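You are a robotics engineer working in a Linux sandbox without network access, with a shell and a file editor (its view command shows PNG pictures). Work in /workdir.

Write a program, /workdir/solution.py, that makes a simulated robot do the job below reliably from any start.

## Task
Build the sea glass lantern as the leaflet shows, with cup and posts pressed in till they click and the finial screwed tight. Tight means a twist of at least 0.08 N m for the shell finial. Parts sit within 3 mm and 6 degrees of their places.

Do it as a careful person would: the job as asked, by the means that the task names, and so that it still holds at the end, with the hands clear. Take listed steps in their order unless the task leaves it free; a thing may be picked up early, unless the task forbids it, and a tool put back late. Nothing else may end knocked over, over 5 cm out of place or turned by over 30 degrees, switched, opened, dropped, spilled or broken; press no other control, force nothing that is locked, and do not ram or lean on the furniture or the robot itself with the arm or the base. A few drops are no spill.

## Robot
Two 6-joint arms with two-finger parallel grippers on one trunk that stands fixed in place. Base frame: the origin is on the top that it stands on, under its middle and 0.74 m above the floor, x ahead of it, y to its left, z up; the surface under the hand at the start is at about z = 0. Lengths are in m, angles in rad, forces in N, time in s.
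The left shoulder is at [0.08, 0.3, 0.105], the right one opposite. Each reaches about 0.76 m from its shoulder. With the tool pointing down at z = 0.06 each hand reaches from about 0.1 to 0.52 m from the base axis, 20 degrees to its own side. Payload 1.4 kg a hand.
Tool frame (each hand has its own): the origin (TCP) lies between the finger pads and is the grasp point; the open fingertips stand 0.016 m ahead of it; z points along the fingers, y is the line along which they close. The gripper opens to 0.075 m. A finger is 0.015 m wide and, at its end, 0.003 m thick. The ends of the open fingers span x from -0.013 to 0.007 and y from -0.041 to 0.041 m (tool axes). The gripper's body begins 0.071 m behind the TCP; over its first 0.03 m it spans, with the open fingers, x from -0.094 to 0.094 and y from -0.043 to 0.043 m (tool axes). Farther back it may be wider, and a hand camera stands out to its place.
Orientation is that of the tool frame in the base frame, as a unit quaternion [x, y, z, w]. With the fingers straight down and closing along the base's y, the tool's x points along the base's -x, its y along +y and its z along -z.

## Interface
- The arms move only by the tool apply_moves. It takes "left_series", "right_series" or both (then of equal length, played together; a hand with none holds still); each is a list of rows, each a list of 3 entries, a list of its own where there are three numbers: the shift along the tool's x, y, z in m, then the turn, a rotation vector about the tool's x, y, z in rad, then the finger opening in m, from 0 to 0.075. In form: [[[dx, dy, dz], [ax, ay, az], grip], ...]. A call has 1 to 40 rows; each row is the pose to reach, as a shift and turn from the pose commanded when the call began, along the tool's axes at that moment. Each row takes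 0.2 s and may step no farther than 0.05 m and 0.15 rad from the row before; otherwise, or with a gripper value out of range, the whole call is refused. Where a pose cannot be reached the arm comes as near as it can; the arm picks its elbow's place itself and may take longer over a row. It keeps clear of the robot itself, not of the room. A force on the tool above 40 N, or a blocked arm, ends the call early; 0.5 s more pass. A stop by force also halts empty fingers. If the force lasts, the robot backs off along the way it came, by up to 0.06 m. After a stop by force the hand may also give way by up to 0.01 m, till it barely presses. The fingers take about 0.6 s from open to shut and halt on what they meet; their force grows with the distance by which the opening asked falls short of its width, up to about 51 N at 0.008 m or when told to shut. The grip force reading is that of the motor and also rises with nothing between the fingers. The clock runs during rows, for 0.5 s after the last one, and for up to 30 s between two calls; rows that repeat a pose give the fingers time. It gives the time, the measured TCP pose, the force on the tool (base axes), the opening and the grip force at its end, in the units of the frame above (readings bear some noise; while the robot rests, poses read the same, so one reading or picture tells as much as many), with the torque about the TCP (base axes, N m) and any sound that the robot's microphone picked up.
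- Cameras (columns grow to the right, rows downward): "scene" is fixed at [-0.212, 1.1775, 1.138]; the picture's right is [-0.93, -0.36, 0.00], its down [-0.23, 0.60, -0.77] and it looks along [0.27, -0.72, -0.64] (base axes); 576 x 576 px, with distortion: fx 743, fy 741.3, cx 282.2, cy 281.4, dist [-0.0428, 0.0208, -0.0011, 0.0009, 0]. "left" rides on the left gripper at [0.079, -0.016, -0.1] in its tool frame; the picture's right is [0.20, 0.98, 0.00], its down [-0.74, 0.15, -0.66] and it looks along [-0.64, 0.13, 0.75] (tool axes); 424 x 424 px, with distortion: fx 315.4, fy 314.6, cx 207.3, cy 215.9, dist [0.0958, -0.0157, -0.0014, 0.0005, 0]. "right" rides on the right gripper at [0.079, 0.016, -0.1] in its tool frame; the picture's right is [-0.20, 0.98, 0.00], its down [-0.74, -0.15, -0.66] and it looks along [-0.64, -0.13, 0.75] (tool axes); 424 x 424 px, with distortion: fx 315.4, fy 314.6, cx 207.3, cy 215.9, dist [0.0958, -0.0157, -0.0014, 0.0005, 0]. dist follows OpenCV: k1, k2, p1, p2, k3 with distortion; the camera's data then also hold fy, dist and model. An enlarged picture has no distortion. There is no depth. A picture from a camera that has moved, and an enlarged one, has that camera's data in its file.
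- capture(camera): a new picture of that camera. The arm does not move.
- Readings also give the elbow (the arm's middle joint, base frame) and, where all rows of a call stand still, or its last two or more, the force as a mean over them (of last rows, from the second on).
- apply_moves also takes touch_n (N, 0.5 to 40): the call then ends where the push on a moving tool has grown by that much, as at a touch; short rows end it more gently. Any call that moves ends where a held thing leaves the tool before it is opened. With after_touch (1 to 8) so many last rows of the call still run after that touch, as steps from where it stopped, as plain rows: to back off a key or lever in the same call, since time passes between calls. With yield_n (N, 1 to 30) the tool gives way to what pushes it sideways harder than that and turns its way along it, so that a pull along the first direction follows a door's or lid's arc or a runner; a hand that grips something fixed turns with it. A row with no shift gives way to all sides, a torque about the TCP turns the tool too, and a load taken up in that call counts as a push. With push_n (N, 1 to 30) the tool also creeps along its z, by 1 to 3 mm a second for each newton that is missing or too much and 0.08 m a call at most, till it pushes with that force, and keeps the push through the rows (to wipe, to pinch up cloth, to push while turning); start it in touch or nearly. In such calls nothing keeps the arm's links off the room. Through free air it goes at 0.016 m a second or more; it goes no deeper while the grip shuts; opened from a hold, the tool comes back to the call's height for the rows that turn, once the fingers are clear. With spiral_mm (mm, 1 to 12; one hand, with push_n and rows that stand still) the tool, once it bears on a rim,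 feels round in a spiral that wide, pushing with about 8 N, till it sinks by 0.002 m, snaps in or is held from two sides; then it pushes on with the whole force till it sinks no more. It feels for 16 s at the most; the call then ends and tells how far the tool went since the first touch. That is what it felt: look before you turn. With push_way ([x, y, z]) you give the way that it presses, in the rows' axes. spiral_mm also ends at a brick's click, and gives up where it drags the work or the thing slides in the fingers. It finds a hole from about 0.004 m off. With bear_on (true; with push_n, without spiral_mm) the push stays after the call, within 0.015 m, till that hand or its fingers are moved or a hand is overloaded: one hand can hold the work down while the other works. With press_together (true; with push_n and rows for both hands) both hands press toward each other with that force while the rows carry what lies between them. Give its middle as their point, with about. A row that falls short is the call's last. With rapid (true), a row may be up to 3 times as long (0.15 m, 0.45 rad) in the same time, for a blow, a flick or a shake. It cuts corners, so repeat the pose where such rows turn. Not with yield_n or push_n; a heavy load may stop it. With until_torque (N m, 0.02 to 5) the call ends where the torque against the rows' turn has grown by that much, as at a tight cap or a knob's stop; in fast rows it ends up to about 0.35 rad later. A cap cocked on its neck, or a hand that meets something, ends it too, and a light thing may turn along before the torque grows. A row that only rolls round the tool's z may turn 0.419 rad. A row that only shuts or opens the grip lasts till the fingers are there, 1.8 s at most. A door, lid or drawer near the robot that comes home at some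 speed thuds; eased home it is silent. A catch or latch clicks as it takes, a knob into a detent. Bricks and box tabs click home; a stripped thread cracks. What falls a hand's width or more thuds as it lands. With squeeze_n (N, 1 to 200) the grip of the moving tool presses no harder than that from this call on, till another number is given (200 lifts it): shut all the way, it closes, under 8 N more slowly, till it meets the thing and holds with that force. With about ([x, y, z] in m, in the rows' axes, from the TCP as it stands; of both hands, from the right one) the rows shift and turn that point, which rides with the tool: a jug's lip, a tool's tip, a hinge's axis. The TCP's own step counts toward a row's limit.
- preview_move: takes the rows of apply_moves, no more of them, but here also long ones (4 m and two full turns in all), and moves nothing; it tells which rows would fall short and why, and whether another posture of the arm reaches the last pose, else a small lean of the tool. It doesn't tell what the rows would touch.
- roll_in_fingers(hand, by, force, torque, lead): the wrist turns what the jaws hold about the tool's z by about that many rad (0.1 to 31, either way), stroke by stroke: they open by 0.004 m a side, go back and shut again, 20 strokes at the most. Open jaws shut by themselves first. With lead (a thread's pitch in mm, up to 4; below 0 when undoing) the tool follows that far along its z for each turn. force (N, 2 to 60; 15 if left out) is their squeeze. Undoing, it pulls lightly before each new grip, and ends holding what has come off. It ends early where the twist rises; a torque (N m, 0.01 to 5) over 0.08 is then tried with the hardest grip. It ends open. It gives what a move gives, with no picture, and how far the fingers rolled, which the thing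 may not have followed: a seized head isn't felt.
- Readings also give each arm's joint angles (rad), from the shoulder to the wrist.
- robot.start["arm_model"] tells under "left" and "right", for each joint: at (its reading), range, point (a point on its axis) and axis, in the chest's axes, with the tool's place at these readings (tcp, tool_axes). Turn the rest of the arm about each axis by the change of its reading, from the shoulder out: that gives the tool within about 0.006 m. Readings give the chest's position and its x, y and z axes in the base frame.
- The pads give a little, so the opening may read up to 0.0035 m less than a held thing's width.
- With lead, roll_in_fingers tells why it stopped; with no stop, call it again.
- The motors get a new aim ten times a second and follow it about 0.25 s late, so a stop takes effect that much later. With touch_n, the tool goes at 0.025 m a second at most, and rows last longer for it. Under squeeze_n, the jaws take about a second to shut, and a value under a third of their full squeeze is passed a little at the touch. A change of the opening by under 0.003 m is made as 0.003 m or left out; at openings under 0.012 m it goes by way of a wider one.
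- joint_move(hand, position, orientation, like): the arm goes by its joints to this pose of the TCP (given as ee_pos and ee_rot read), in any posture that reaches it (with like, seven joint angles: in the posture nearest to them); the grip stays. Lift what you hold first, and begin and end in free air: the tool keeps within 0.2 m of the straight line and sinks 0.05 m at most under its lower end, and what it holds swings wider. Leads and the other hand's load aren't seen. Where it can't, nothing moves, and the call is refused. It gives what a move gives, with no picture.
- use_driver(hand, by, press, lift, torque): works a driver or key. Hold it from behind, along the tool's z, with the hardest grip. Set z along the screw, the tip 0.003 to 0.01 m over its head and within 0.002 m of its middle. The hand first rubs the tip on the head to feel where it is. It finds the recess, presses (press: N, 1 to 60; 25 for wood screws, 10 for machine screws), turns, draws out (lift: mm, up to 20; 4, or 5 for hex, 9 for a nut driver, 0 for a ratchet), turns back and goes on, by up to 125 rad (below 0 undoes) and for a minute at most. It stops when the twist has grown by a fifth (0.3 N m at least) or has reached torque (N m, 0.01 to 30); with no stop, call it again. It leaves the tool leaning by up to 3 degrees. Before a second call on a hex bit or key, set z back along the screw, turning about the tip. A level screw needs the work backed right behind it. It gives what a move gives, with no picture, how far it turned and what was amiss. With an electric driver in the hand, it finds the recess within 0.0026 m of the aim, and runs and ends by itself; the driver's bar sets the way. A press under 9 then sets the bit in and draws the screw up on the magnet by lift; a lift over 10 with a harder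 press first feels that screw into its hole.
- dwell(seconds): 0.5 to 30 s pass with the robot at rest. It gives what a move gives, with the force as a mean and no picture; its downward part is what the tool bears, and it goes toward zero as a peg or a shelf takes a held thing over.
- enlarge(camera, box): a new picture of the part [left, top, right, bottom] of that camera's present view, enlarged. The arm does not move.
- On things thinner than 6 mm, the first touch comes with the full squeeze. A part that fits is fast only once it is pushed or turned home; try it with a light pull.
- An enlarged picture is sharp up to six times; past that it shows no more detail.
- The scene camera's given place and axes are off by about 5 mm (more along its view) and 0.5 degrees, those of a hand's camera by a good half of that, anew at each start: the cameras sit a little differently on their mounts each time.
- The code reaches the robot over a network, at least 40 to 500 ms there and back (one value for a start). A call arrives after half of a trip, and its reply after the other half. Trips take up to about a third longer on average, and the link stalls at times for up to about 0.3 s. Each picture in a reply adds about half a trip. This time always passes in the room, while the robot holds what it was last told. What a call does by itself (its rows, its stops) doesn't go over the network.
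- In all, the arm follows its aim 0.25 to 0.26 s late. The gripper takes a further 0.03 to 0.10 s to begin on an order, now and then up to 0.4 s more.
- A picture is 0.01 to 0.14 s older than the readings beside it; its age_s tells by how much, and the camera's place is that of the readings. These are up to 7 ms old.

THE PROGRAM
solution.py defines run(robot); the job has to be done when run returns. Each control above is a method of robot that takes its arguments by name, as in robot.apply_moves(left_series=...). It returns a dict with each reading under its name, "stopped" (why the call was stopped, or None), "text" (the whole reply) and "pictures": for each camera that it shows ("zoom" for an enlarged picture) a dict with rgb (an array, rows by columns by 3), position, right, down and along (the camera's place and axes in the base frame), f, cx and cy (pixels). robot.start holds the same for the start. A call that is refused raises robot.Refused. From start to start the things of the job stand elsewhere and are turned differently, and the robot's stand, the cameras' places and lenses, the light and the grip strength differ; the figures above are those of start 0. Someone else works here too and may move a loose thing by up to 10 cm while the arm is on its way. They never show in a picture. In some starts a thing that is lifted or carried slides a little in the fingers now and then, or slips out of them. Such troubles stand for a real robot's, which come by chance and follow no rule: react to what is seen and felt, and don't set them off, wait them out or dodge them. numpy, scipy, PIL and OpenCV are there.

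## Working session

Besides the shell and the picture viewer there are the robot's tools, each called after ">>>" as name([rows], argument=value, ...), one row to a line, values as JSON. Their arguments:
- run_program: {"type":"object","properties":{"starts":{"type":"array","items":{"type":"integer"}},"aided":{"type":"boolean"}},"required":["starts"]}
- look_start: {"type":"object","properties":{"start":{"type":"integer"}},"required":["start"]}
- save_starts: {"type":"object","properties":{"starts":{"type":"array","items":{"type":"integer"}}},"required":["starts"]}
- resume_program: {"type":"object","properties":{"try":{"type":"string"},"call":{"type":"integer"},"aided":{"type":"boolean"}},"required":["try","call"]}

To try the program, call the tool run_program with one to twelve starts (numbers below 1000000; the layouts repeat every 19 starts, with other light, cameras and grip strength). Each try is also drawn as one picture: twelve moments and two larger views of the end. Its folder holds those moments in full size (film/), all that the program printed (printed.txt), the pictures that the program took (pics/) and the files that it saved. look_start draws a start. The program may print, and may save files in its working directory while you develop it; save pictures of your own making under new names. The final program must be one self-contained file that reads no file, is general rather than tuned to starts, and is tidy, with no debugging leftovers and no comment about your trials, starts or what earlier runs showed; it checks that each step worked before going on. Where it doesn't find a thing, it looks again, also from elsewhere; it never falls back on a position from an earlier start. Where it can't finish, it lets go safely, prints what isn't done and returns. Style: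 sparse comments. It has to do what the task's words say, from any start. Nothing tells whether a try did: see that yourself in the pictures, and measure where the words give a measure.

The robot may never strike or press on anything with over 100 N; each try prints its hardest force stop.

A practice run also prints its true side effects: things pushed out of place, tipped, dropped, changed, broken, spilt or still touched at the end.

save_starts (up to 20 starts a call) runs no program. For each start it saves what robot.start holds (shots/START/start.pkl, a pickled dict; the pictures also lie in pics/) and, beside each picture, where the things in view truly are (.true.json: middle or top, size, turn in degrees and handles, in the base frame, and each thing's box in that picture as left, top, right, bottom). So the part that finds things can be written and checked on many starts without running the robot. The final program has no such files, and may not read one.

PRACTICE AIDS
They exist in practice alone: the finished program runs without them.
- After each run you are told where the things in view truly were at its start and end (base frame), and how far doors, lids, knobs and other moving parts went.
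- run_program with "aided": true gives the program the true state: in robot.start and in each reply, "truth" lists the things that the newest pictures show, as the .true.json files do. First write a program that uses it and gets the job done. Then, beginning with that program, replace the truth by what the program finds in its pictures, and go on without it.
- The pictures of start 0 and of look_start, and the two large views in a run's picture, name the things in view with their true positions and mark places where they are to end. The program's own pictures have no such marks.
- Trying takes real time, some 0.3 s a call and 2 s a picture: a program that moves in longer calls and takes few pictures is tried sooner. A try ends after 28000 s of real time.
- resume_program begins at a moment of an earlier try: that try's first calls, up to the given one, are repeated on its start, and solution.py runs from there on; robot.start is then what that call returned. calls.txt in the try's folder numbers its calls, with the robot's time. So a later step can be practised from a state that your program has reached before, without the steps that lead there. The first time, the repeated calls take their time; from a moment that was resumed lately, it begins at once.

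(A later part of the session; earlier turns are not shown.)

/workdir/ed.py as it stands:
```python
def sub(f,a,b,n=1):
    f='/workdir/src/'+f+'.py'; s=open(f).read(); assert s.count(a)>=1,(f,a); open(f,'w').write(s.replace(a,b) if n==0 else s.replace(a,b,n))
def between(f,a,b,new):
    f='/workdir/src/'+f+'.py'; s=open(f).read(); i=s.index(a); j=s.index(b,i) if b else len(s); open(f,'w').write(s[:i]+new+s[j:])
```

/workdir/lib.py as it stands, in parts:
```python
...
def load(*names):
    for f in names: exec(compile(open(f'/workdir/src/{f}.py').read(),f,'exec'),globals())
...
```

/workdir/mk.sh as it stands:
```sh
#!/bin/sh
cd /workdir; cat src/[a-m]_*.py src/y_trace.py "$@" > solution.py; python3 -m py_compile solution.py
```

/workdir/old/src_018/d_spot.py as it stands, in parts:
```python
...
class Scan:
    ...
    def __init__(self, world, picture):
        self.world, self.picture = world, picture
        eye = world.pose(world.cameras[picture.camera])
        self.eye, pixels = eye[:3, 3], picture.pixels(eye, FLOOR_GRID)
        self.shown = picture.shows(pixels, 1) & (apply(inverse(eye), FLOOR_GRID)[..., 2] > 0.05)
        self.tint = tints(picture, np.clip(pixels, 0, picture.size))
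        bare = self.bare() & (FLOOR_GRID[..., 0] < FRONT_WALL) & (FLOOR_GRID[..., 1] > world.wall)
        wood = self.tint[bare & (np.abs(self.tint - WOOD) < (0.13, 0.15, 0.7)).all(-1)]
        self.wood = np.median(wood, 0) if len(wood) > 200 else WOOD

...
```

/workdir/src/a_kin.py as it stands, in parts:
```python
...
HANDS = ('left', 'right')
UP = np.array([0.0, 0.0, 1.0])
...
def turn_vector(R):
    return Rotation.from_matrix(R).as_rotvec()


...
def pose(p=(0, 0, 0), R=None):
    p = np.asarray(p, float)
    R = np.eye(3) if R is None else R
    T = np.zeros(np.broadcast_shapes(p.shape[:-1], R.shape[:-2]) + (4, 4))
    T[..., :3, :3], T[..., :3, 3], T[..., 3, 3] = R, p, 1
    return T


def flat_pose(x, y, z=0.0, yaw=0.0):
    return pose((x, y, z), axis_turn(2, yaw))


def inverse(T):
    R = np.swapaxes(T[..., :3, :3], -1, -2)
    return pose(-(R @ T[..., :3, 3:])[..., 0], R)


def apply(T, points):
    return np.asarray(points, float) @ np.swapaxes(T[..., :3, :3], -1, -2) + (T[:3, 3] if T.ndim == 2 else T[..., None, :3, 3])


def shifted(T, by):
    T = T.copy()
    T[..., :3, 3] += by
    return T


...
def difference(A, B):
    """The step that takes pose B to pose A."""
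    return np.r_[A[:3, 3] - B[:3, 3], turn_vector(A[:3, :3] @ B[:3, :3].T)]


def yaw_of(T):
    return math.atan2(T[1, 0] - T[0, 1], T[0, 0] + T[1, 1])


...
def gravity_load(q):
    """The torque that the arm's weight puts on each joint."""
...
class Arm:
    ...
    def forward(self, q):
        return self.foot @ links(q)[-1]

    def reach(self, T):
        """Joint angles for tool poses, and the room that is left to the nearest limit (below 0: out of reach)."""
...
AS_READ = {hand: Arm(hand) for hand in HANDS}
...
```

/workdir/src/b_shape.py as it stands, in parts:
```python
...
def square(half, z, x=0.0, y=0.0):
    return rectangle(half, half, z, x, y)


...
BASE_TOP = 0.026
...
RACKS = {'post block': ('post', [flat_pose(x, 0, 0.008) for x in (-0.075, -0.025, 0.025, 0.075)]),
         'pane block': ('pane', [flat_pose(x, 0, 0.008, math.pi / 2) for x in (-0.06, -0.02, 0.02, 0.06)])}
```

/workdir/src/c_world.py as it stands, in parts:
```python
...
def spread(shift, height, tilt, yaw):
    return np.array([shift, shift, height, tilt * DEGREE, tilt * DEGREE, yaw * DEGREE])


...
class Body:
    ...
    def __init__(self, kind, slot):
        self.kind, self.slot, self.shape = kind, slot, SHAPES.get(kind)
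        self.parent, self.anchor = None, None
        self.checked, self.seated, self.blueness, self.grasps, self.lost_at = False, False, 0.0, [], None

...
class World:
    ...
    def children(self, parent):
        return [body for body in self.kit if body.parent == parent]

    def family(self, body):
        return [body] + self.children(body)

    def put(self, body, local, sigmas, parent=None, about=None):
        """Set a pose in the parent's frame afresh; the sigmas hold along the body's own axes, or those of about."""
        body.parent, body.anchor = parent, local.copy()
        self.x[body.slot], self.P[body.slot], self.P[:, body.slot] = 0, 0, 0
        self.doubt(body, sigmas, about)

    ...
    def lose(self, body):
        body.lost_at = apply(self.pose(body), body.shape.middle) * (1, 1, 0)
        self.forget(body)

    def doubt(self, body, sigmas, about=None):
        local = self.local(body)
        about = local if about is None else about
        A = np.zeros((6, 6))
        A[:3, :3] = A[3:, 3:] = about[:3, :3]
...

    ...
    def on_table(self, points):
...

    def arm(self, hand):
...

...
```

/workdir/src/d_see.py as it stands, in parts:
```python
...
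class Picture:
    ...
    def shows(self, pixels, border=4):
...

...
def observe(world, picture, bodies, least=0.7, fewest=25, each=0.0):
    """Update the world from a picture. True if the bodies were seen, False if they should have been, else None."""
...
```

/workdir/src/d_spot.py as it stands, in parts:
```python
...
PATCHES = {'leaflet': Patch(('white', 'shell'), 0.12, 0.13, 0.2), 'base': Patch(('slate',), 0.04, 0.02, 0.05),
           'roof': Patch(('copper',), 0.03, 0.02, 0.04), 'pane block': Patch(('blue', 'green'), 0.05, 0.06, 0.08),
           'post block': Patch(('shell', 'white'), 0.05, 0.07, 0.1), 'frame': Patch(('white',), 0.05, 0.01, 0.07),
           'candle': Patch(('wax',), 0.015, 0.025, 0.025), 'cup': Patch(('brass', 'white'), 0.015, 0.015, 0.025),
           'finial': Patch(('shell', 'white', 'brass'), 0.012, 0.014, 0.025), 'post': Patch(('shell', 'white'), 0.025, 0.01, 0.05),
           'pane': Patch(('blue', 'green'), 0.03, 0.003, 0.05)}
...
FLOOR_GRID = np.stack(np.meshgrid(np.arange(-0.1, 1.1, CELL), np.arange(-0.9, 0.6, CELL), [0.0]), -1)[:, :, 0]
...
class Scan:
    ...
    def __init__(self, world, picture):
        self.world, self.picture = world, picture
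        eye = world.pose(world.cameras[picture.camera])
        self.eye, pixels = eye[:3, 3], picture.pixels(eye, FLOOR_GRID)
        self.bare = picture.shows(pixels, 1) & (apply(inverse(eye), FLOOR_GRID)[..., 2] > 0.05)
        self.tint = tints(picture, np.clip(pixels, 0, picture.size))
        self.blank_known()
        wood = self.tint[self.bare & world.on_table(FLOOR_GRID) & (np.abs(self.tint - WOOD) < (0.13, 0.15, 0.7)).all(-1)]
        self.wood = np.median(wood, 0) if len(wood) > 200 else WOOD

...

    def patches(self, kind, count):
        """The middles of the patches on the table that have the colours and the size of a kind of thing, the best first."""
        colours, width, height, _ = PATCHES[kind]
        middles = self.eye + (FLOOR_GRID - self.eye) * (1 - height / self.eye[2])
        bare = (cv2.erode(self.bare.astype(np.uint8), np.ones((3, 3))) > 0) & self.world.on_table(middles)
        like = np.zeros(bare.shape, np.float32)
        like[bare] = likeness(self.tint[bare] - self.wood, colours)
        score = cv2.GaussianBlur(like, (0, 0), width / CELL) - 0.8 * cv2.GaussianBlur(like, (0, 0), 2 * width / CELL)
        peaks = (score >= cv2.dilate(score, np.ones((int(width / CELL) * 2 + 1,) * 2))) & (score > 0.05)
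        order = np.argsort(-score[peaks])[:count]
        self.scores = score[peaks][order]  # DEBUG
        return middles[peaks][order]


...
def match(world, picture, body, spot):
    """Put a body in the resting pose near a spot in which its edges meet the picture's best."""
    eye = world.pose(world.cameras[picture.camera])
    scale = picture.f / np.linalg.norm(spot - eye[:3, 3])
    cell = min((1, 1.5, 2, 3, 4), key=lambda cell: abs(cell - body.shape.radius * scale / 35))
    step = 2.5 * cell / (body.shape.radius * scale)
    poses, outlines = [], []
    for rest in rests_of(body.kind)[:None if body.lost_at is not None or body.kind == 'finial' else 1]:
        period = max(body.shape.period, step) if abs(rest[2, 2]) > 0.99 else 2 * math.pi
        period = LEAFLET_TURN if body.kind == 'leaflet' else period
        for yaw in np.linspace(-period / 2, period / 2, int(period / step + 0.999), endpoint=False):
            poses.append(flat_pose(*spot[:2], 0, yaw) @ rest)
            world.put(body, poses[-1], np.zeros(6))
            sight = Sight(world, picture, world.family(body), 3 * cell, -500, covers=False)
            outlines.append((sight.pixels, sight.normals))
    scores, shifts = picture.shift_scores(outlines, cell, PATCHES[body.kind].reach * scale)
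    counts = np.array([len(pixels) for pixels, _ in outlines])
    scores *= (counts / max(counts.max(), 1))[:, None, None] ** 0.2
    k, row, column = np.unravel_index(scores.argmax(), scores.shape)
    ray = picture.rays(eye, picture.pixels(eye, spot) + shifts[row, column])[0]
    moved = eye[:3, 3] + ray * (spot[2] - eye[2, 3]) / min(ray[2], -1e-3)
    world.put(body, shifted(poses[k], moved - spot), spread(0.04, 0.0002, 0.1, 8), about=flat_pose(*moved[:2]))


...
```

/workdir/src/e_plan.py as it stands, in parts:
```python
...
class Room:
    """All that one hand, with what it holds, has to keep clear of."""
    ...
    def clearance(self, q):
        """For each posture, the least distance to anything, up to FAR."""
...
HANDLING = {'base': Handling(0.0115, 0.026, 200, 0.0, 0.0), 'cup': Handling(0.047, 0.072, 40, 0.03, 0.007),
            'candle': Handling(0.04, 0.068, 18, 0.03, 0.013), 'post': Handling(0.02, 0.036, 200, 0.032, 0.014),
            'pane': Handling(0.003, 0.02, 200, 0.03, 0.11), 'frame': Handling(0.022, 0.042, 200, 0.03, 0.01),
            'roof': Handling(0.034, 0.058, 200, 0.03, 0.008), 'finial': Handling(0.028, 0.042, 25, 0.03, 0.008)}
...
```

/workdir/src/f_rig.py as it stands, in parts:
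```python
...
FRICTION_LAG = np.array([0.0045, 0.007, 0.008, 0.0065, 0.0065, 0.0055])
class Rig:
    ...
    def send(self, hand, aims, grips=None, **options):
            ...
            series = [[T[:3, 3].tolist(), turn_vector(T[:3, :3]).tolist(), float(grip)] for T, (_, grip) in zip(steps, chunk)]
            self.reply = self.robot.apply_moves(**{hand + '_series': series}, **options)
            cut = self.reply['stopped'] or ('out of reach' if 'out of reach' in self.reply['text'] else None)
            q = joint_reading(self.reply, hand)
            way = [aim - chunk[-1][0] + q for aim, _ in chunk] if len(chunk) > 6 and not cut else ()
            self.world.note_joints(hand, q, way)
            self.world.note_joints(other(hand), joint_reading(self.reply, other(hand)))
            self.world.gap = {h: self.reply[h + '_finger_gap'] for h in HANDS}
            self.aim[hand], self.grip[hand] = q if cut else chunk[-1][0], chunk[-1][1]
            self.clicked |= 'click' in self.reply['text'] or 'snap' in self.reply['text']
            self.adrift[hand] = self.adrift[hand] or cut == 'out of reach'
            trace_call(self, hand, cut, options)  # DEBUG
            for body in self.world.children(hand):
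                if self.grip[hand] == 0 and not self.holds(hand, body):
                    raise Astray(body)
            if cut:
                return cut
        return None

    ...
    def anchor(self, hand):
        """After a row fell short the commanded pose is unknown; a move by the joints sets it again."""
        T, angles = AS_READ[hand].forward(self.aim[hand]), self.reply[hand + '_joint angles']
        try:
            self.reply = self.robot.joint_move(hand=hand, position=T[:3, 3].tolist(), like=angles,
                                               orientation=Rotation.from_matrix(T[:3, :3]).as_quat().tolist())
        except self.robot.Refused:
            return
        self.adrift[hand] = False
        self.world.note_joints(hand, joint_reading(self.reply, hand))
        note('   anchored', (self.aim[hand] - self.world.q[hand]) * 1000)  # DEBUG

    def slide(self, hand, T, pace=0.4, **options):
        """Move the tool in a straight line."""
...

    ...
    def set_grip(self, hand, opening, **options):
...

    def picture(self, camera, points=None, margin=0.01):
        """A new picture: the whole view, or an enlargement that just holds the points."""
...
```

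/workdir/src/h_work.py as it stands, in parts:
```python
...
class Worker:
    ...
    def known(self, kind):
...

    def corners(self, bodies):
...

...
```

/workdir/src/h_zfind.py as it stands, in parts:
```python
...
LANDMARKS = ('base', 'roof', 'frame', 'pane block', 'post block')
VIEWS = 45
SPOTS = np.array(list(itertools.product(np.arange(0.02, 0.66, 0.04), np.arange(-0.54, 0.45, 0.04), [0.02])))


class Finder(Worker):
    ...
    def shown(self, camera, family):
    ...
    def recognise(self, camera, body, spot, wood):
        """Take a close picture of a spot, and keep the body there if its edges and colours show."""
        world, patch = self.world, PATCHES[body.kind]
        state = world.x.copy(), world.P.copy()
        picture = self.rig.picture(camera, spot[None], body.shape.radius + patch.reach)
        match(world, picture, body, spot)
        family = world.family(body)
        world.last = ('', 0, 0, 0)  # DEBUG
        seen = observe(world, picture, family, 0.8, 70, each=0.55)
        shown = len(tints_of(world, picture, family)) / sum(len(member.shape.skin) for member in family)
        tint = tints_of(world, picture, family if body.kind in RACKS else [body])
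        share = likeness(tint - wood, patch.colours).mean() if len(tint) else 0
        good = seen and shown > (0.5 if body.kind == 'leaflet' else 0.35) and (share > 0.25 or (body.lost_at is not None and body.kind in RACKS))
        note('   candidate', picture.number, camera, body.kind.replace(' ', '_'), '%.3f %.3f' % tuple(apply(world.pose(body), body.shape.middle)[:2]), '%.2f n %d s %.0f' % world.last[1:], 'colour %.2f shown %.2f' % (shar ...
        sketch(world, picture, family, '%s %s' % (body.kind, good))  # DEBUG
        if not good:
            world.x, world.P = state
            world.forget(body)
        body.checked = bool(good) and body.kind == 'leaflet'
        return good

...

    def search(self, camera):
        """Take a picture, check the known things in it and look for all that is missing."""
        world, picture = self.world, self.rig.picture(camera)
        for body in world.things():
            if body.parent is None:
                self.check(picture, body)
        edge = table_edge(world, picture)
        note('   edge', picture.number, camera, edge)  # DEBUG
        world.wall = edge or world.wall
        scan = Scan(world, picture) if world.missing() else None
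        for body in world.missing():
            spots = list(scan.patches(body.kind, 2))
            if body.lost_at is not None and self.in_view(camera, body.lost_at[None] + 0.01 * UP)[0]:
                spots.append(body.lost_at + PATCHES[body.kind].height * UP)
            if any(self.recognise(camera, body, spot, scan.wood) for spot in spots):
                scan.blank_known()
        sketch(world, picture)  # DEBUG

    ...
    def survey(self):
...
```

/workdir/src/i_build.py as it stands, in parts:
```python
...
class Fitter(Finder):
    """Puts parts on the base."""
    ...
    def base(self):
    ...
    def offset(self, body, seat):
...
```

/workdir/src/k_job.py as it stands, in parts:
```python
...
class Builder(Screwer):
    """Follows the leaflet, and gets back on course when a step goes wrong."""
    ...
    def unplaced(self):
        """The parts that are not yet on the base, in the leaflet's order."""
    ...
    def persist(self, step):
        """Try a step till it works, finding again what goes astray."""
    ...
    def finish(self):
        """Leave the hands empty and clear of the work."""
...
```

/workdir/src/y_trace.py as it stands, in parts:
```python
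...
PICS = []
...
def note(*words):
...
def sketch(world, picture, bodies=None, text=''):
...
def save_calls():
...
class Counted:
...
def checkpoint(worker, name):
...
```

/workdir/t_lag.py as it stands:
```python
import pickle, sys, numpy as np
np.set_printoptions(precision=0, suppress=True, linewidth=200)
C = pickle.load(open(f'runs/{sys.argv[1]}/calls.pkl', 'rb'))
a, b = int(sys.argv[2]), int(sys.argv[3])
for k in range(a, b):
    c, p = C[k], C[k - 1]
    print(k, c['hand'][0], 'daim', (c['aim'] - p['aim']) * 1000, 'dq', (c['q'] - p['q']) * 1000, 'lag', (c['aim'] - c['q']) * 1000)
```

```bash
cd /workdir && python3 t_lag.py 032_start77 196 228
```

```text
196 r daim [ 1065.   190.  -717.   812.  -663. -1148.] dq [ 1076.   161.  -678.   798.  -664. -1150.] lag [ -7.  17. -41.  15.  11.  -9.]
197 r daim [-14. -37.  94. -70.  13.  14.] dq [ -3.  -9.  68. -56.  -2.   0.] lag [-18. -11. -15.   2.  26.   4.]
198 r daim [ -9. -15.   0. -14.  13.   4.] dq [-10. -16.   3. -13.   6.   3.] lag [-17. -11. -18.   2.  33.   5.]
199 r daim [ -1.   0.  31. -10.  -2.   0.] dq [ -1.  -7.  31. -13.   2.   1.] lag [-17.  -4. -18.   4.  30.   3.]
200 r daim [  0.  22. -22.  14.   0.   0.] dq [-0.  5. -5.  3.  0. -1.] lag [-17.  14. -35.  15.  30.   4.]
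201 r daim [  0.   0. -10.   4.   0.   0.] dq [ -1.   6. -15.   7.  -1.   2.] lag [-16.   8. -31.  12.  31.   2.]
202 r daim [  0. -14.  -0. -16.   0. -17.] dq [ 0.  2. -7. -3.  1. -7.] lag [-16.  -8. -24.  -1.  29.  -8.]
203 r daim [ 0. -7. 32.  0.  0. 12.] dq [-1. -8. 28. -9.  3.  4.] lag [-15.  -7. -19.   7.  26.   1.]
204 r daim [  0.   0. -24.  13.   0.   0.] dq [-1.  3. -9. 13.  0. -3.] lag [-15. -10. -33.   7.  26.   4.]
205 r daim [  0.  -2.  -8. -13.   0.   3.] dq [-0. -4. -5. -9.  0.  7.] lag [-14.  -8. -36.   3.  26.   0.]
206 r daim [  0.  -4.  56. -18.   0. -16.] dq [  2.  -9.  43. -22.  -1.  -9.] lag [-16.  -2. -23.   8.  27.  -7.]
207 r daim [ 24.  -2.  29. -22.   0.  12.] dq [ 10.  -4.  12. -12.  -2.   8.] lag [-3. -0. -6. -2. 29. -3.]
208 r daim [-14.  -5.  29. -22.   0. -13.] dq [ -6. -21.  30. -26.  -1.   2.] lag [-11.  15.  -7.   1.  30. -17.]
209 r daim [ -5.  11.  28. -21.   0.  -7.] dq [-1. -7. 11. -9.  0. -0.] lag [-15.  33.  10. -12.  30. -24.]
210 r daim [   4.   36. -177.  135.  -13.    7.] dq [   2.   52. -123.   99.   -2.   -9.] lag [-13.  17. -44.  24.  19.  -7.]
211 l daim [-1037.   -56.   888.  -603.  -796.  2467.] dq [-1044.    -0.   784.  -458.  -738.  2379.] lag [  -6.  -39.   60. -120.  -39.   81.]
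212 r daim [ 1037.    50.  -869.   589.   797. -2455.] dq [ 1044.     6.  -785.   462.   738. -2379.] lag [-13.   6. -23.   7.  20.   5.]
213 r daim [ -6. -19.  35. -27.   7.   5.] dq [ -3.  -3.  22. -19.  -0.   3.] lag [-16. -10. -10.  -1.  27.   6.]
214 r daim [ -3. -13.   0. -13.   4.   2.] dq [ -3. -15.  10. -16.   2.   8.] lag [-15.  -9. -20.   2.  29.  -1.]
215 r daim [  0.  23. -10.  13.   0. -18.] dq [  2.   2.  -0.  -1.   3. -13.] lag [-17.  13. -30.  16.  26.  -6.]
216 r daim [ 0.  0. -7.  5.  0. 12.] dq [-2.  6. -4.  9. -0.  3.] lag [-16.   7. -33.  12.  27.   4.]
217 r daim [  0. -14.   0. -18.   0.   3.] dq [-0. -2.  1. -9.  1.  0.] lag [-15.  -5. -34.   3.  25.   7.]
218 r daim [ 0. -4.  0. 13.  0.  3.] dq [ 1. -2. -2.  4. -0.  7.] lag [-17.  -8. -32.  12.  26.   2.]
219 r daim [  0.  -2.   0.   0.   0. -19.] dq [-1. -5. -0. -0. -2. -6.] lag [-16.  -5. -32.  12.  27. -11.]
220 r daim [  0.  -4.  56. -31.   0.   0.] dq [ -2.  -3.  39. -20.   2.  -1.] lag [-14.  -6. -15.   0.  26. -10.]
221 r daim [ 23.  -8.  30. -22.   0.   0.] dq [ 10. -15.  27. -22.  -4.  -0.] lag [ -0.   1. -13.  -0.  30.  -9.]
222 r daim [-14.   0.  29. -22.   0.   0.] dq [ -2. -13.  19. -19.   1.   5.] lag [-12.  14.  -3.  -4.  29. -15.]
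223 r daim [ -6.   8.  28. -24.   0.  -4.] dq [-4. -6. 10. -9.  1. -2.] lag [-14.  29.  14. -19.  27. -17.]
224 r daim [   5.   37. -176.  137.  -13.    5.] dq [   4.   51. -120.   95.   -4.   -8.] lag [-13.  15. -42.  23.  19.  -5.]
225 r daim [  0. -16.  19. -21.   0.  12.] dq [-0.  1. -1. -2. -4.  8.] lag [-12.  -2. -22.   4.  23.  -1.]
226 r daim [ -7.  -9.  34. -21.  11.   0.] dq [ -4.  -2.  29. -21.   6.   1.] lag [-15.  -9. -17.   4.  28.  -2.]
227 r daim [ -2.  -9. -12.  -8.   0. -13.] dq [-2. -7. -1. -4.  1. -3.] lag [-15. -11. -28.   0.  27. -11.]
```

```bash
cd /workdir && python3 - <<'EOF'
import pickle, numpy as np
C = pickle.load(open('/workdir/runs/032_start77/calls.pkl', 'rb'))
print(C[206]['text'][:300].split('\n')[:3])
print([round(C[k]['clock']-C[k-1]['clock'],1) for k in range(196,228)])
EOF
head -c 600 runs/032_start77/calls.txt; grep -n "apply_moves" runs/032_start77/calls.txt | sed -n '200,206p' | cut -c1-200
```

```text
['clock: 489.8', 'left_ee_pos: [0.2684, 0.2992, 0.2749]', 'left_ee_rot: [0.027, 0.935, 0.009, 0.355]']
[3.4, 2.9, 1.4, 2.5, 1.4, 1.3, 1.3, 1.4, 1.4, 1.3, 1.5, 1.4, 1.4, 1.3, 2.7, 5.5, 1.5, 1.4, 3.1, 1.4, 1.4, 1.4, 1.3, 1.4, 1.4, 1.4, 1.3, 1.4, 2.6, 1.6, 1.3, 3.3]
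1 2.1 s apply_moves
2 4.9 s apply_moves
3 7.0 s apply_moves
4 10.0 s apply_moves
5 10.2 s capture
6 10.8 s enlarge
7 11.4 s enlarge
8 12.0 s enlarge
9 12.5 s enlarge
10 13.2 s enlarge
11 14.1 s enlarge
12 14.6 s enlarge
13 15.1 s enlarge
14 15.6 s enlarge
15 22.9 s apply_moves
16 23.1 s capture
17 23.6 s enlarge
18 24.1 s enlarge
19 32.2 s apply_moves
20 32.4 s capture
21 36.5 s apply_moves
22 36.8 s capture
23 37.4 s enlarge
24 41.0 s apply_moves
25 41.2 s capture
26 46.4 s apply_moves
27 46.7 s capture
28 52.3 s apply_moves
29 52.5 s capture
30 57.1 s apply_moves
31 64.5 s apply_moves
32 64.286:286 480.2 s apply_moves
287:287 481.6 s apply_moves
288:288 482.9 s apply_moves
289:289 484.2 s apply_moves
290:290 485.6 s apply_moves
291:291 487.0 s apply_moves
292:292 488.3 s apply_moves
```

```bash
cd /workdir && cat > t_bias.py <<'EOF'
exec(open('lib.py').read())
import glob
seqs=[]
for f in sorted(glob.glob('runs/03[2]_start*/calls.pkl')+glob.glob('runs/029_start*/calls.pkl')+glob.glob('runs/028_start*/calls.pkl')):
    C=pickle.load(open(f,'rb'))
    end=next((k for k,c in enumerate(C) if 'until_torque' in c['options']),len(C))
    for hand in HANDS:
        H=[c for c in C[:end] if c['hand']==hand]; S=[]
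        for p,c in zip(H,H[1:]):
            da=c['aim']-p['aim']; dq=c['q']-p['q']; lag=c['aim']-c['q']
            dz=AS_READ[hand].forward(c['aim'])[2,3]-AS_READ[hand].forward(p['aim'])[2,3]
            big=np.abs(da).max()>0.12
            if not np.abs(da).any(): continue
            free=(big or abs(dz)<0.004) and np.abs(lag).max()<0.06 and 'stopped' not in c['text'][:200]
            S.append((big,free,dq,lag,gravity_load(c['q']),np.linalg.norm(da)))
        seqs.append((f,hand,S))
def run(gain,clip,gain_small,F=FRICTION_LAG,thr=0.003):
    errs=[[] for _ in range(6)]; worst=[]
    for f,hand,S in seqs:
        b=np.zeros(6); mine=[]
        for big,free,dq,lag,G,n in S:
            if not free: continue
            sure=np.abs(dq)>thr; e=lag-np.sign(dq)*F-b
            if not big:
                for j in np.flatnonzero(sure): errs[j].append(e[j])
                mine+=list(e[:3][sure[:3]])
            b+=(gain if big else gain_small)*sure*np.clip(e,-clip,clip)
        if len(mine)>15: worst.append(np.sqrt(np.mean(np.square(mine))))
    return np.array([np.sqrt(np.mean(np.square(e))) for e in errs])*1000, np.percentile(worst,[50,90,100])*1000
np.set_printoptions(precision=1,suppress=True)
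for a in ((0,0,0),(0.25,0.008,0),(0.5,0.02,0),(0.8,0.03,0),(0.5,0.02,0.3),(0.5,0.02,0.5),(0.7,0.03,0.5),(0.7,0.03,0.3),(1,0.03,0.5),(0.7,0.03,0.8)): print(a,*run(*a))
for k in (0.6,0.8,1.2,1.5): print(k,*run(0.7,0.03,0.4,FRICTION_LAG*k))
EOF
OMP_NUM_THREADS=1 python3 t_bias.py
```

```text
(0, 0, 0) [3.4 7.9 7.1 8.8 6.2 4.7] [ 5.9  8.7 13.4]
(0.25, 0.008, 0) [2.9 7.8 7.2 8.1 5.  4.4] [ 6.5  7.9 12.1]
(0.5, 0.02, 0) [2.9 8.7 8.2 8.1 4.7 4.5] [ 7.2  8.9 10.7]
(0.8, 0.03, 0) [ 3.2 10.3  9.8  8.7  4.9  4.8] [ 8.3 10.9 13.7]
(0.5, 0.02, 0.3) [2.8 7.8 7.2 7.1 4.6 4.4] [6.5 7.8 8.9]
(0.5, 0.02, 0.5) [2.8 7.7 7.1 7.  4.7 4.5] [6.4 7.6 9.2]
(0.7, 0.03, 0.5) [2.9 8.3 7.5 7.1 4.7 4.5] [7.  8.3 9.7]
(0.7, 0.03, 0.3) [2.9 8.5 7.7 7.2 4.6 4.5] [7.  8.8 9.5]
(1, 0.03, 0.5) [3.1 9.5 8.3 7.6 5.  4.9] [ 7.5  9.4 10.5]
(0.7, 0.03, 0.8) [2.9 8.4 7.7 7.3 4.9 4.8] [ 7.   8.3 10.4]
0.6 [3.5 9.7 9.1 8.  4.7 4.5] [ 8.  10.1 11.1]
0.8 [3.  8.9 8.2 7.5 4.4 4.3] [ 7.3  9.1 10. ]
1.2 [3.1 8.1 7.4 7.1 5.3 5.1] [6.8 7.9 9.4]
1.5 [4.1 8.2 7.8 7.6 6.9 6.4] [7.  8.2 9.6]
```

```bash
cd /workdir && cat >> t_bias.py <<'EOF'
print('per-run fits')
for j in range(6):
    res={k:[] for k in ('big','small')}; co={k:[] for k in res}
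    for f,hand,S in seqs:
        for name in res:
            rows=[(1,G[j]-np.mean([s[4][j] for s in S]),np.sign(dq[j]),lag[j]) for big,free,dq,lag,G,n in S if free and abs(dq[j])>0.003 and big==(name=='big')]
            if len(rows)<15: continue
            A=np.array(rows); c=np.linalg.lstsq(A[:,:3],A[:,3],rcond=1e-3)[0]; res[name].append(np.std(A[:,3]-A[:,:3]@c)*np.sqrt(len(A)/(len(A)-3))); co[name].append(c)
    for name in res: print(j,name,len(res[name]),'res %.1f'%(np.mean(res[name])*1000),'mean',np.mean(co[name],0)*1000,'sd',np.std(co[name],0)*1000)
EOF
OMP_NUM_THREADS=1 python3 t_bias.py | sed -n '/per-run/,$p'
```

```text
per-run fits
0 big 72 res 4.1 mean [0.2 0.  4.1] sd [1.2 0.  0.9]
0 small 49 res 2.6 mean [0.2 0.  4.5] sd [1.7 0.  0.7]
1 big 72 res 6.7 mean [1.6 0.1 7.2] sd [1.9 0.4 1.4]
1 small 56 res 6.0 mean [-1.7 -0.4  9.5] sd [1.9 1.1 2.1]
2 big 72 res 6.5 mean [-2.7 -1.   9.9] sd [1.9 2.8 1. ]
2 small 71 res 6.2 mean [-0.9  0.9  8.5] sd [3.7 9.  2.4]
3 big 72 res 6.4 mean [-0.3 -2.6  7. ] sd [2.  4.  1.4]
3 small 71 res 6.2 mean [-4.1 -8.5  6.8] sd [ 2.9 13.   2. ]
4 big 72 res 5.5 mean [  0.3 -11.9   5.3] sd [2.4 7.7 1.3]
4 small 56 res 4.2 mean [ 0.5 -6.3  5.3] sd [ 3.2 10.4  1.3]
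5 big 72 res 5.4 mean [-0.1  0.   5.9] sd [1.5 0.  0.9]
5 small 60 res 4.0 mean [-0.3 -0.   4.4] sd [1.5 0.  0.9]
```

```bash
cd /workdir && cat > t_off.py <<'EOF'
exec(open('lib.py').read())
np.set_printoptions(precision=1,suppress=True,linewidth=200)
for run in sys.argv[1:]:
    C=pickle.load(open(f'runs/{run}/calls.pkl','rb'))
    cuts=[(k,c['hand'][0]) for k,c in enumerate(C) if 'measured one' in c['text'] or 'out of reach' in c['text']]
    print(run,cuts)
    for hand in HANDS:
        K=[k for k,c in enumerate(C) if c['hand']==hand]
        for part in np.array_split(K,max(len(K)//40,1)):
            D=[]
            for k in part:
                A=AS_READ[hand].forward(C[k]['aim']); Q=AS_READ[hand].forward(C[k]['q']); E=inverse(Q)@A
                D.append(np.r_[E[:3,3],turn_vector(E[:3,:3]),difference(A,Q)[:3]])
            m=np.median(D,0)*1000
            print('  ',hand[0],part[0],part[-1],'tool',m[:6],'base',m[6:])
EOF
OMP_NUM_THREADS=1 python3 t_off.py 032_start77 032_start78 032_start75
```

```text
032_start77 [(159, 'l'), (490, 'r'), (517, 'r')]
   l 0 97 tool [ 0.   0.3  0.9 -0.1  2.9  1.8] base [ 0.1 -0.2 -1. ]
   l 98 144 tool [-0.5  0.3 -0.1  2.4 -2.6  2.4] base [-0.4  0.2  0.7]
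   l 145 394 tool [ -2.4  -1.1  -2.5   6.1 -34.3 -12.7] base [-1.5 -1.1  4. ]
   r 2 54 tool [ 0.3 -0.3  2.2 -2.4  5.3 -0.3] base [-0.  -0.4 -2.1]
   r 55 196 tool [ -0.3   1.1  -1.3 -14.6  11.6  14.1] base [-0.3  1.2  1.8]
   r 197 241 tool [ -4.8   1.2  -3.5 -20.1  11.8  22. ] base [1.9 0.7 5.5]
   r 242 286 tool [ -3.8   0.8  -3.6 -16.3  14.5  20.3] base [1.2 0.7 4.9]
   r 287 330 tool [ -1.7   0.5  -2.9 -12.8 -19.4  15.1] base [-0.4  1.2  3.3]
   r 332 400 tool [ -3.3  -0.2  -1.9  -7.4 -26.3  12. ] base [0.4 2.  3.9]
   r 401 444 tool [-0.8  0.5  1.4 -6.1  0.1  7.3] base [-1.9  3.1 -1. ]
   r 445 488 tool [-1.5 -0.9 -0.6  2.8 -5.3  7.7] base [0.7 1.  1.5]
   r 489 532 tool [ 0.1 -0.7 -0.1  9.9 -4.9  4.3] base [ 0.6 -0.3  0.2]
032_start78 [(395, 'l')]
   l 0 90 tool [ 0.7  0.5  1.2 -2.   1.2 -2.3] base [ 0.8 -0.  -0.8]
   l 91 136 tool [ 0.2  0.9  1.2 -0.8 -1.8 -1.7] base [ 0.6  0.3 -1.3]
   l 137 320 tool [ 0.1  1.8  0.7 -4.3 -3.9 -0.8] base [ 0.9  0.5 -0.1]
   l 321 365 tool [ 0.7  0.3  1.2 -0.8 -4.4 -0.4] base [ 0.6 -0.9 -1.2]
   l 366 410 tool [ 0.   0.1  0.4  2.5 -3.4  2. ] base [ 0.5 -0.7 -0.4]
   r 2 149 tool [ 0.9 -0.1  1.4 -1.4  3.7  2.1] base [-0.4 -0.8 -1.5]
   r 150 196 tool [-0.8  0.4  0.2 -2.8 -9.4  5. ] base [0.5 0.5 0.4]
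   r 197 247 tool [-1.  -0.1  0.   3.5 -8.9 -3.8] base [-0.1  1.   0.7]
   r 253 315 tool [ 0.2 -0.1  1.1 -1.5  3.  -3.6] base [-0.4  0.9 -0.8]
032_start75 [(304, 'r'), (424, 'l'), (439, 'l')]
   l 0 71 tool [ 1.3 -0.1  1.1 -2.3  6.7  1. ] base [-1.2 -0.5 -1.3]
   l 72 113 tool [ 0.4  0.7  2.4 -2.   4.5 -0.7] base [ 0.1  0.5 -2.7]
   l 114 155 tool [ 0.6 -0.1  2.1  0.1  0.8 -1. ] base [-0. -0. -2.]
   l 156 292 tool [-0.5  0.3 -1.1 -1.9 -4.8  1.9] base [0.5 0.2 0.4]
   l 293 373 tool [ -2.3   3.7   0.3  -5.5 -13.2  -3.9] base [ 4.3 -0.4  1.1]
   l 374 414 tool [-3.  -1.2  2.  -0.6 -8.9 -6.1] base [ 4.  -0.9  0.7]
   l 415 454 tool [-0.5  0.2 -0.2  2.6 -5.   3.9] base [0.3 0.1 0.5]
   r 2 193 tool [-0.1 -0.3  0.3 -0.   1.  -1. ] base [ 0.2 -0.4 -0.3]
   r 194 237 tool [ -2.9  -0.1  -2.7  -9.2 -12.    6.9] base [0.2 0.1 4.1]
   r 238 279 tool [ -3.    1.   -2.9   5.7 -13.7  -6. ] base [-0.1  0.7  4.4]
   r 280 359 tool [-0.2 -0.5  0.4  2.9 -1.4 -0.8] base [-0.  -0.4 -0.8]
```

```bash
cd /workdir && cat > t_idle.py <<'EOF'
exec(open('lib.py').read())
import re, ast, glob
np.set_printoptions(precision=1,suppress=True,linewidth=200)
def read(c,hand):
    g=lambda n:ast.literal_eval(re.search(hand+'_'+n+r': (\[.*?\])',c['text']).group(1))
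    return pose(g('ee_pos'),Rotation.from_quat(g('ee_rot')).as_matrix())
def lagged(C,K,hand):
    D=[]
    for k in K:
        A=AS_READ[hand].forward(C[k]['aim']); Q=AS_READ[hand].forward(C[k]['q']); D.append(difference(A,Q))
    return np.median(D,0)*1000
for run in sys.argv[1:]:
    C=pickle.load(open(f'runs/{run}/calls.pkl','rb'))
    cuts=[k for k,c in enumerate(C) if 'measured one' in c['text'] or 'out of reach' in c['text']]
    for hand in HANDS:
        K=[k for k,c in enumerate(C) if c['hand']==hand]
        for n,(a,b) in enumerate(zip(K,K[1:])):
            if b-a>12:
                A=AS_READ[hand].forward(C[a]['aim'])
                track=[difference(A,read(C[k],hand))[2]*1000 for k in np.linspace(a,b-1,6).astype(int)]
                print(run[4:],hand[0],a,b,'%ds'%(C[b]['clock']-C[a]['clock']),'cut' if any(a<c<b for c in cuts) else '','aim-meas z',np.array(track),'| before',lagged(C,K[max(n-20,0):n+1],hand)[:3],'after',lagged(C,K[n+1:n+21],hand)[:3])
EOF
OMP_NUM_THREADS=1 python3 t_idle.py 032_start77 032_start75 032_start78 032_start80
```

```text
start77 l 20 63 85s  aim-meas z [6.  4.6 4.1 3.5 3.1 3. ] | before [-0.3 -0.1 -0.9] after [-0.8 -0.9 -1.9]
start77 l 168 211 83s  aim-meas z [-5.8 -4.3 -4.  -3.4 -3.1 -3. ] | before [0.9 0.2 0.6] after [-1.7 -2.5  8.4]
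start77 l 211 252 66s  aim-meas z [4.8 5.6 6.1 6.  6.3 6.8] | before [0.1 0.2 1.1] after [-1.6 -2.5 10. ]
start77 l 252 331 154s  aim-meas z [5.4 4.6 4.4 4.5 4.7 4.9] | before [0.  0.  1.1] after [-1.7 -2.5 12.1]
start77 l 331 362 56s  aim-meas z [ 9.5 10.  10.3 10.4 10.4 10.2] | before [-0.8  0.   1.1] after [-1.7 -2.5 12.1]
start77 r 62 138 149s  aim-meas z [-1.5 -0.7  0.1  0.2  0.3  0.3] | before [ 0.  -0.  -2.8] after [0.9 1.5 3. ]
start77 r 148 162 29s cut aim-meas z [-1.7 -1.6 -1.4 -1.3 -1.1 -1.2] | before [ 0.  -0.  -2.8] after [0.8 1.2 3.1]
start77 r 370 387 31s  aim-meas z [-3.6 -3.2 -2.9 -2.7 -2.6 -2.3] | before [-0.7  1.7  3.1] after [0.4 3.  0.9]
start75 l 9 24 88s  aim-meas z [-0.2  0.3  0.6  0.9  1.3  1.4] | before [ 0.3 -1.9  0.1] after [-1.6 -0.5 -1.8]
start75 l 34 48 31s  aim-meas z [-3.4 -3.2 -3.  -2.5 -2.4 -2.1] | before [-0.6 -1.   0.3] after [-1.7 -0.2 -3.5]
start75 l 191 215 43s  aim-meas z [-2.4 -2.  -1.7 -1.4 -0.8 -0.6] | before [0.5 0.5 0.5] after [ 0.6 -0.   0.3]
start75 l 217 281 122s  aim-meas z [-0.4 -0.1  0.6  0.8  0.9  0.9] | before [0.  0.5 0.5] after [ 0.8 -0.3  0. ]
start75 l 328 345 51s  aim-meas z [5.6 3.3 2.9 2.7 2.5 2.3] | before [ 6.4 -0.3  5.1] after [ 4.2 -0.7  0.6]
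start75 l 345 360 38s  aim-meas z [-1.9 -1.5 -1.5 -1.1 -1.  -0.5] | before [ 6.4 -0.3  5.1] after [ 4.3 -0.7  0.8]
start75 r 47 98 97s  aim-meas z [-0.2  0.6  1.   1.2  1.3  1.3] | before [-0.8 -2.  -0.4] after [0.6 0.9 3. ]
start75 r 98 121 40s  aim-meas z [-1.8 -1.9 -2.1 -2.2 -2.3 -2.4] | before [-0.8 -1.2 -0.5] after [0.6 0.6 4.2]
start75 r 121 182 106s  aim-meas z [-0.7  0.1  0.8  1.   1.1  1.2] | before [-0.6 -1.2 -0.5] after [0.6 0.9 4.2]
start75 r 308 329 55s  aim-meas z [6.2 5.5 4.7 4.5 4.2 3.8] | before [-0.3 -0.3  0.9] after [ 0.3 -0.9 -0.8]
start78 l 9 53 111s  aim-meas z [-0.2  0.4  0.5  0.5  0.5  0.5] | before [ 0.8 -1.2 -0.4] after [ 1.4  0.1 -3. ]
start78 l 154 239 168s  aim-meas z [0.2 0.6 1.  1.2 1.1 1.1] | before [ 1.   0.6 -0.7] after [0.2 0.8 0.6]
start78 l 270 316 119s  aim-meas z [-0.7  0.2  0.6  0.6  0.5  0.4] | before [0.9 0.1 0.8] after [ 0.8 -1.1 -1.4]
start78 r 52 107 100s  aim-meas z [6.2 4.6 3.5 2.5 2.4 2.3] | before [-0.5 -1.2 -2.9] after [0.2 0.5 0.2]
start78 r 107 149 76s  aim-meas z [-0.  -0.1 -0.1 -0.2 -0.2 -0.1] | before [-0.5 -1.1 -2.8] after [0.4 0.5 0.2]
start78 r 253 271 37s  aim-meas z [-1.6 -1.2 -1.1 -0.9 -0.8 -0.2] | before [-0.2  1.5  1.7] after [-0.6  0.9 -0.9]
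start80 l 8 52 153s  aim-meas z [ 0.8 -1.  -1.2 -1.7 -1.7 -1.6] | before [-0.1 -1.  -0.6] after [ 0.6  0.3 -0.5]
start80 l 166 192 62s  aim-meas z [-1.9 -1.5 -1.1 -0.8 -0.3 -0.1] | before [ 1.1 -0.4 -1.9] after [ 1.  -0.1  1.5]
start80 l 192 217 61s  aim-meas z [0.7 0.9 1.  0.9 0.9 0.9] | before [ 1.1 -0.3 -1.9] after [ 0.8 -0.1  1.5]
start80 l 217 242 54s  aim-meas z [1.7 1.4 1.5 1.2 0.8 0.6] | before [ 1.3 -0.3 -1.6] after [ 0.8 -0.   1.8]
start80 l 244 262 40s  aim-meas z [-0.5 -0.3 -0.2  0.1  0.2  0.4] | before [ 1.1 -0.1 -0.5] after [1.8 0.1 1.4]
start80 r 51 118 154s  aim-meas z [3.7 1.9 0.6 0.4 0.2 0.1] | before [-0.2  0.2 -3.1] after [0.7 1.9 1.3]
start80 r 118 158 90s  aim-meas z [-1.1 -0.6 -0.3 -0.   0.1  0.1] | before [-0.1 -0.  -2.8] after [0.4 1.9 1.3]
start80 r 268 281 31s  aim-meas z [4.9 3.8 3.5 3.3 3.1 2.8] | before [1.1 1.3 2.9] after [ 1.4  1.4 -2.3]
```

```bash
cd /workdir && python3 - <<'EOF'
from ed import *
sub('f_rig', """            self.aim[hand], self.grip[hand] = q if cut else chunk[-1][0], chunk[-1][1]
""", """            self.aim[hand], self.grip[hand] = chunk[-1]
            for halted in HANDS if self.reply['stopped'] else [hand] if cut else []:
                self.aim[halted], self.adrift[halted] = self.world.q[halted], True
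""")
sub('f_rig', """            self.adrift[hand] = self.adrift[hand] or cut == 'out of reach'
""", "")
sub('f_rig', '''"""After a row fell short the commanded pose is unknown; a move by the joints sets it again."""''',
 '''"""After a stop, or a row that fell short, the commanded pose is known only roughly; a move by the joints sets it again."""''')
EOF
for d in runs/02[2-9]_start* runs/032_start*; do awk -v d=${d#runs/} '/RECOVER [a-z]+ (left|right)/{r=$0; k=$3; want=1} want&&/candidate/&&$5==k&&/True$/{print d, substr(r,index(r,"RECOVER")+8), "-> found", $6,$7; want=0} END{if(want)print d,r,"NOT FOUND"}' $d/log.txt; done
```

```text
024_start6 base right [0.28 0.05 0.  ] -> found 0.328 0.076
024_start6 cup right [ 0.47 -0.04  0.03] -> found 0.465 -0.040
028_start55 finial right [ 0.16 -0.4   0.04] -> found 0.161 -0.379
028_start58 finial right [ 0.29 -0.34  0.07] -> found 0.354 -0.344
028_start61 candle left [ 0.25 -0.04  0.08] -> found 0.209 0.068
028_start61 finial right [ 0.48 -0.44  0.12] -> found 0.481 -0.465
029_start65 roof right [ 0.29 -0.28  0.03] -> found 0.285 -0.280
032_start75 roof right [ 0.2  -0.06  0.13] -> found 0.192 -0.090
032_start81 roof right [ 0.27 -0.23  0.17] -> found 0.259 -0.267
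```

```bash
cd /workdir && python3 - <<'EOF'
from ed import *
sub('c_world', "self.checked, self.seated, self.blueness, self.grasps, self.lost_at = False, False, 0.0, [], None",
 "self.checked, self.seated, self.blueness, self.grasps = False, False, 0.0, []\n        self.lost_at, self.lost_yaw = None, 0.0")
sub('c_world', """        body.lost_at = apply(self.pose(body), body.shape.middle) * (1, 1, 0)
""", """        body.lost_at, body.lost_yaw = apply(self.pose(body), body.shape.middle) * (1, 1, 0), yaw_of(self.pose(body))
""")
sub('d_spot', """        self.bare = picture.shows(pixels, 1) & (apply(inverse(eye), FLOOR_GRID)[..., 2] > 0.05)
""", """        self.shown = picture.shows(pixels, 1) & (apply(inverse(eye), FLOOR_GRID)[..., 2] > 0.05)
        self.bare = self.shown.copy()
""")
between('d_spot', "    def patches(self", "        like = np.zeros", '''    def patches(self, kind, count, ledge=None):
        """The middles of the patches on the table, or on a ledge, that have the colours and the size of a kind of thing, the best first."""
        colours, width, height, _ = PATCHES[kind]
        height += 0 if ledge is None else ledge[2]
        middles = self.eye + (FLOOR_GRID - self.eye) * (1 - height / self.eye[2])
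        if ledge is None:
            bare = (cv2.erode(self.bare.astype(np.uint8), np.ones((3, 3))) > 0) & self.world.on_table(middles)
        else:
            bare = self.shown & (np.linalg.norm(middles - ledge, axis=-1) < 0.1)
''')
sub('d_spot', """    poses, outlines = [], []
""", """    poses, outlines, level = [], [], spot[2] - PATCHES[body.kind].height
""")
sub('d_spot', "poses.append(flat_pose(*spot[:2], 0, yaw) @ rest)", "poses.append(flat_pose(*spot[:2], level, body.lost_yaw + yaw) @ rest)")
sub('d_spot', """    world.put(body, shifted(poses[k], moved - spot), spread(0.04, 0.0002, 0.1, 8), about=flat_pose(*moved[:2]))
""", """    world.put(body, shifted(poses[k], moved - spot), spread(0.04, 0.0002, 0.1, 8), about=flat_pose(*moved[:2], level))
""")
sub('h_zfind', """        seen = observe(world, picture, family, 0.8, 70, each=0.55)
""", """        on_table = spot[2] < patch.height + 0.001
        seen = on_table and observe(world, picture, family, 0.8, 70, each=0.55)
        if not seen and body.grasps and body.kind != 'base':
            world.doubt(body, LEANING, flat_pose(*apply(world.pose(body), body.shape.middle)))
            seen = observe(world, picture, family, 0.8, 70)
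""")
sub('h_zfind', """VIEWS = 45
""", """VIEWS = 45
LEANING = spread(0.003, 0.004, 9, 3)
""")
sub('h_zfind', """            if any(self.recognise(""", """            spots += [spot for ledge in self.ledges(body) for spot in scan.patches(body.kind, 1, ledge)]
            if any(self.recognise(""")
sub('h_zfind', """    def search(self, camera):
""", '''    def ledges(self, body):
        """The middles of the tops that a dropped part may have landed on."""
        world, bearers = self.world, [thing for kind in ('base', *RACKS) for thing in self.known(kind)]
        if not body.grasps or body.lost_at is None or body in bearers:
            return []
        tops = [world.pose(thing)[:3, 3] + UP * (world.height(thing) if len(world.children(thing)) > 5 else BASE_TOP) for thing in bearers]
        return [top for top in tops if np.linalg.norm((top - body.lost_at)[:2]) < 0.18]

    def search(self, camera):
''')
EOF
cat > src/x_drop.py <<'EOF'


DROP = dict(kinds=('cup', 'candle', 'roof', 'finial'), left=1)
_fetch = Fitter.fetch


def dropping_fetch(self, body):
    seat = _fetch(self, body)
    if body.kind in self.to_drop:
        self.to_drop.remove(body.kind)
        hand, w = body.parent, self.world
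        for _ in range(30):
            a, r = self.rng.uniform(0, 2 * math.pi), self.rng.uniform(0.01, 0.09)
            T = shifted(w.pose(hand), (r * math.cos(a), r * math.sin(a), 0.008))
            q, room = w.arm(hand).reach(T)
            if room > 0 and Room(w, hand).clearance(q)[0] > 0.005:
                break
        self.rig.slide(hand, T)
        note('DROP', body, 'offset', self.offset(body, seat)[:3] * 1000)
        self.rig.set_grip(hand, HANDLING[body.kind].width + 0.008)
        self.rig.slide(hand, shifted(T, 0.015 * UP))
        sketch(w, self.rig.picture('scene', self.corners([self.base]), 0.09), [], 'dropped')
        note('DROPPED', len(PICS) - 1)
        self.rig.set_grip(hand, 0.0)
    return seat


Fitter.fetch = dropping_fetch


def run(robot):
    robot = Counted(robot)
    k = Builder(robot); w = k.world
    k.rng = np.random.default_rng(int(abs(robot.start['right_ee_pos'][2]) * 1e5))
    k.to_drop = set(DROP['kinds'])
    try:
        k.survey()
        while len(k.unplaced()) > DROP['left']:
            k.persist(k.next_step)
            checkpoint(k, 'left%d' % len(k.unplaced()))
    except (Failed, robot.Refused) as trouble:
        print('Stopped', trouble)
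    k.finish()
    if k.base.anchor is not None:
        k.rig.picture('scene', k.corners(w.family(k.base)), 0.03)
    checkpoint(k, 'end')
    save_calls()
EOF
./mk.sh src/x_drop.py && echo ok
```

```text
ok
```

```bash
cd /workdir && sed -i "s/'finial'), left=1)/'finial'), left=0)/" src/x_drop.py && ./mk.sh src/x_drop.py
```

```text
(no output)
```

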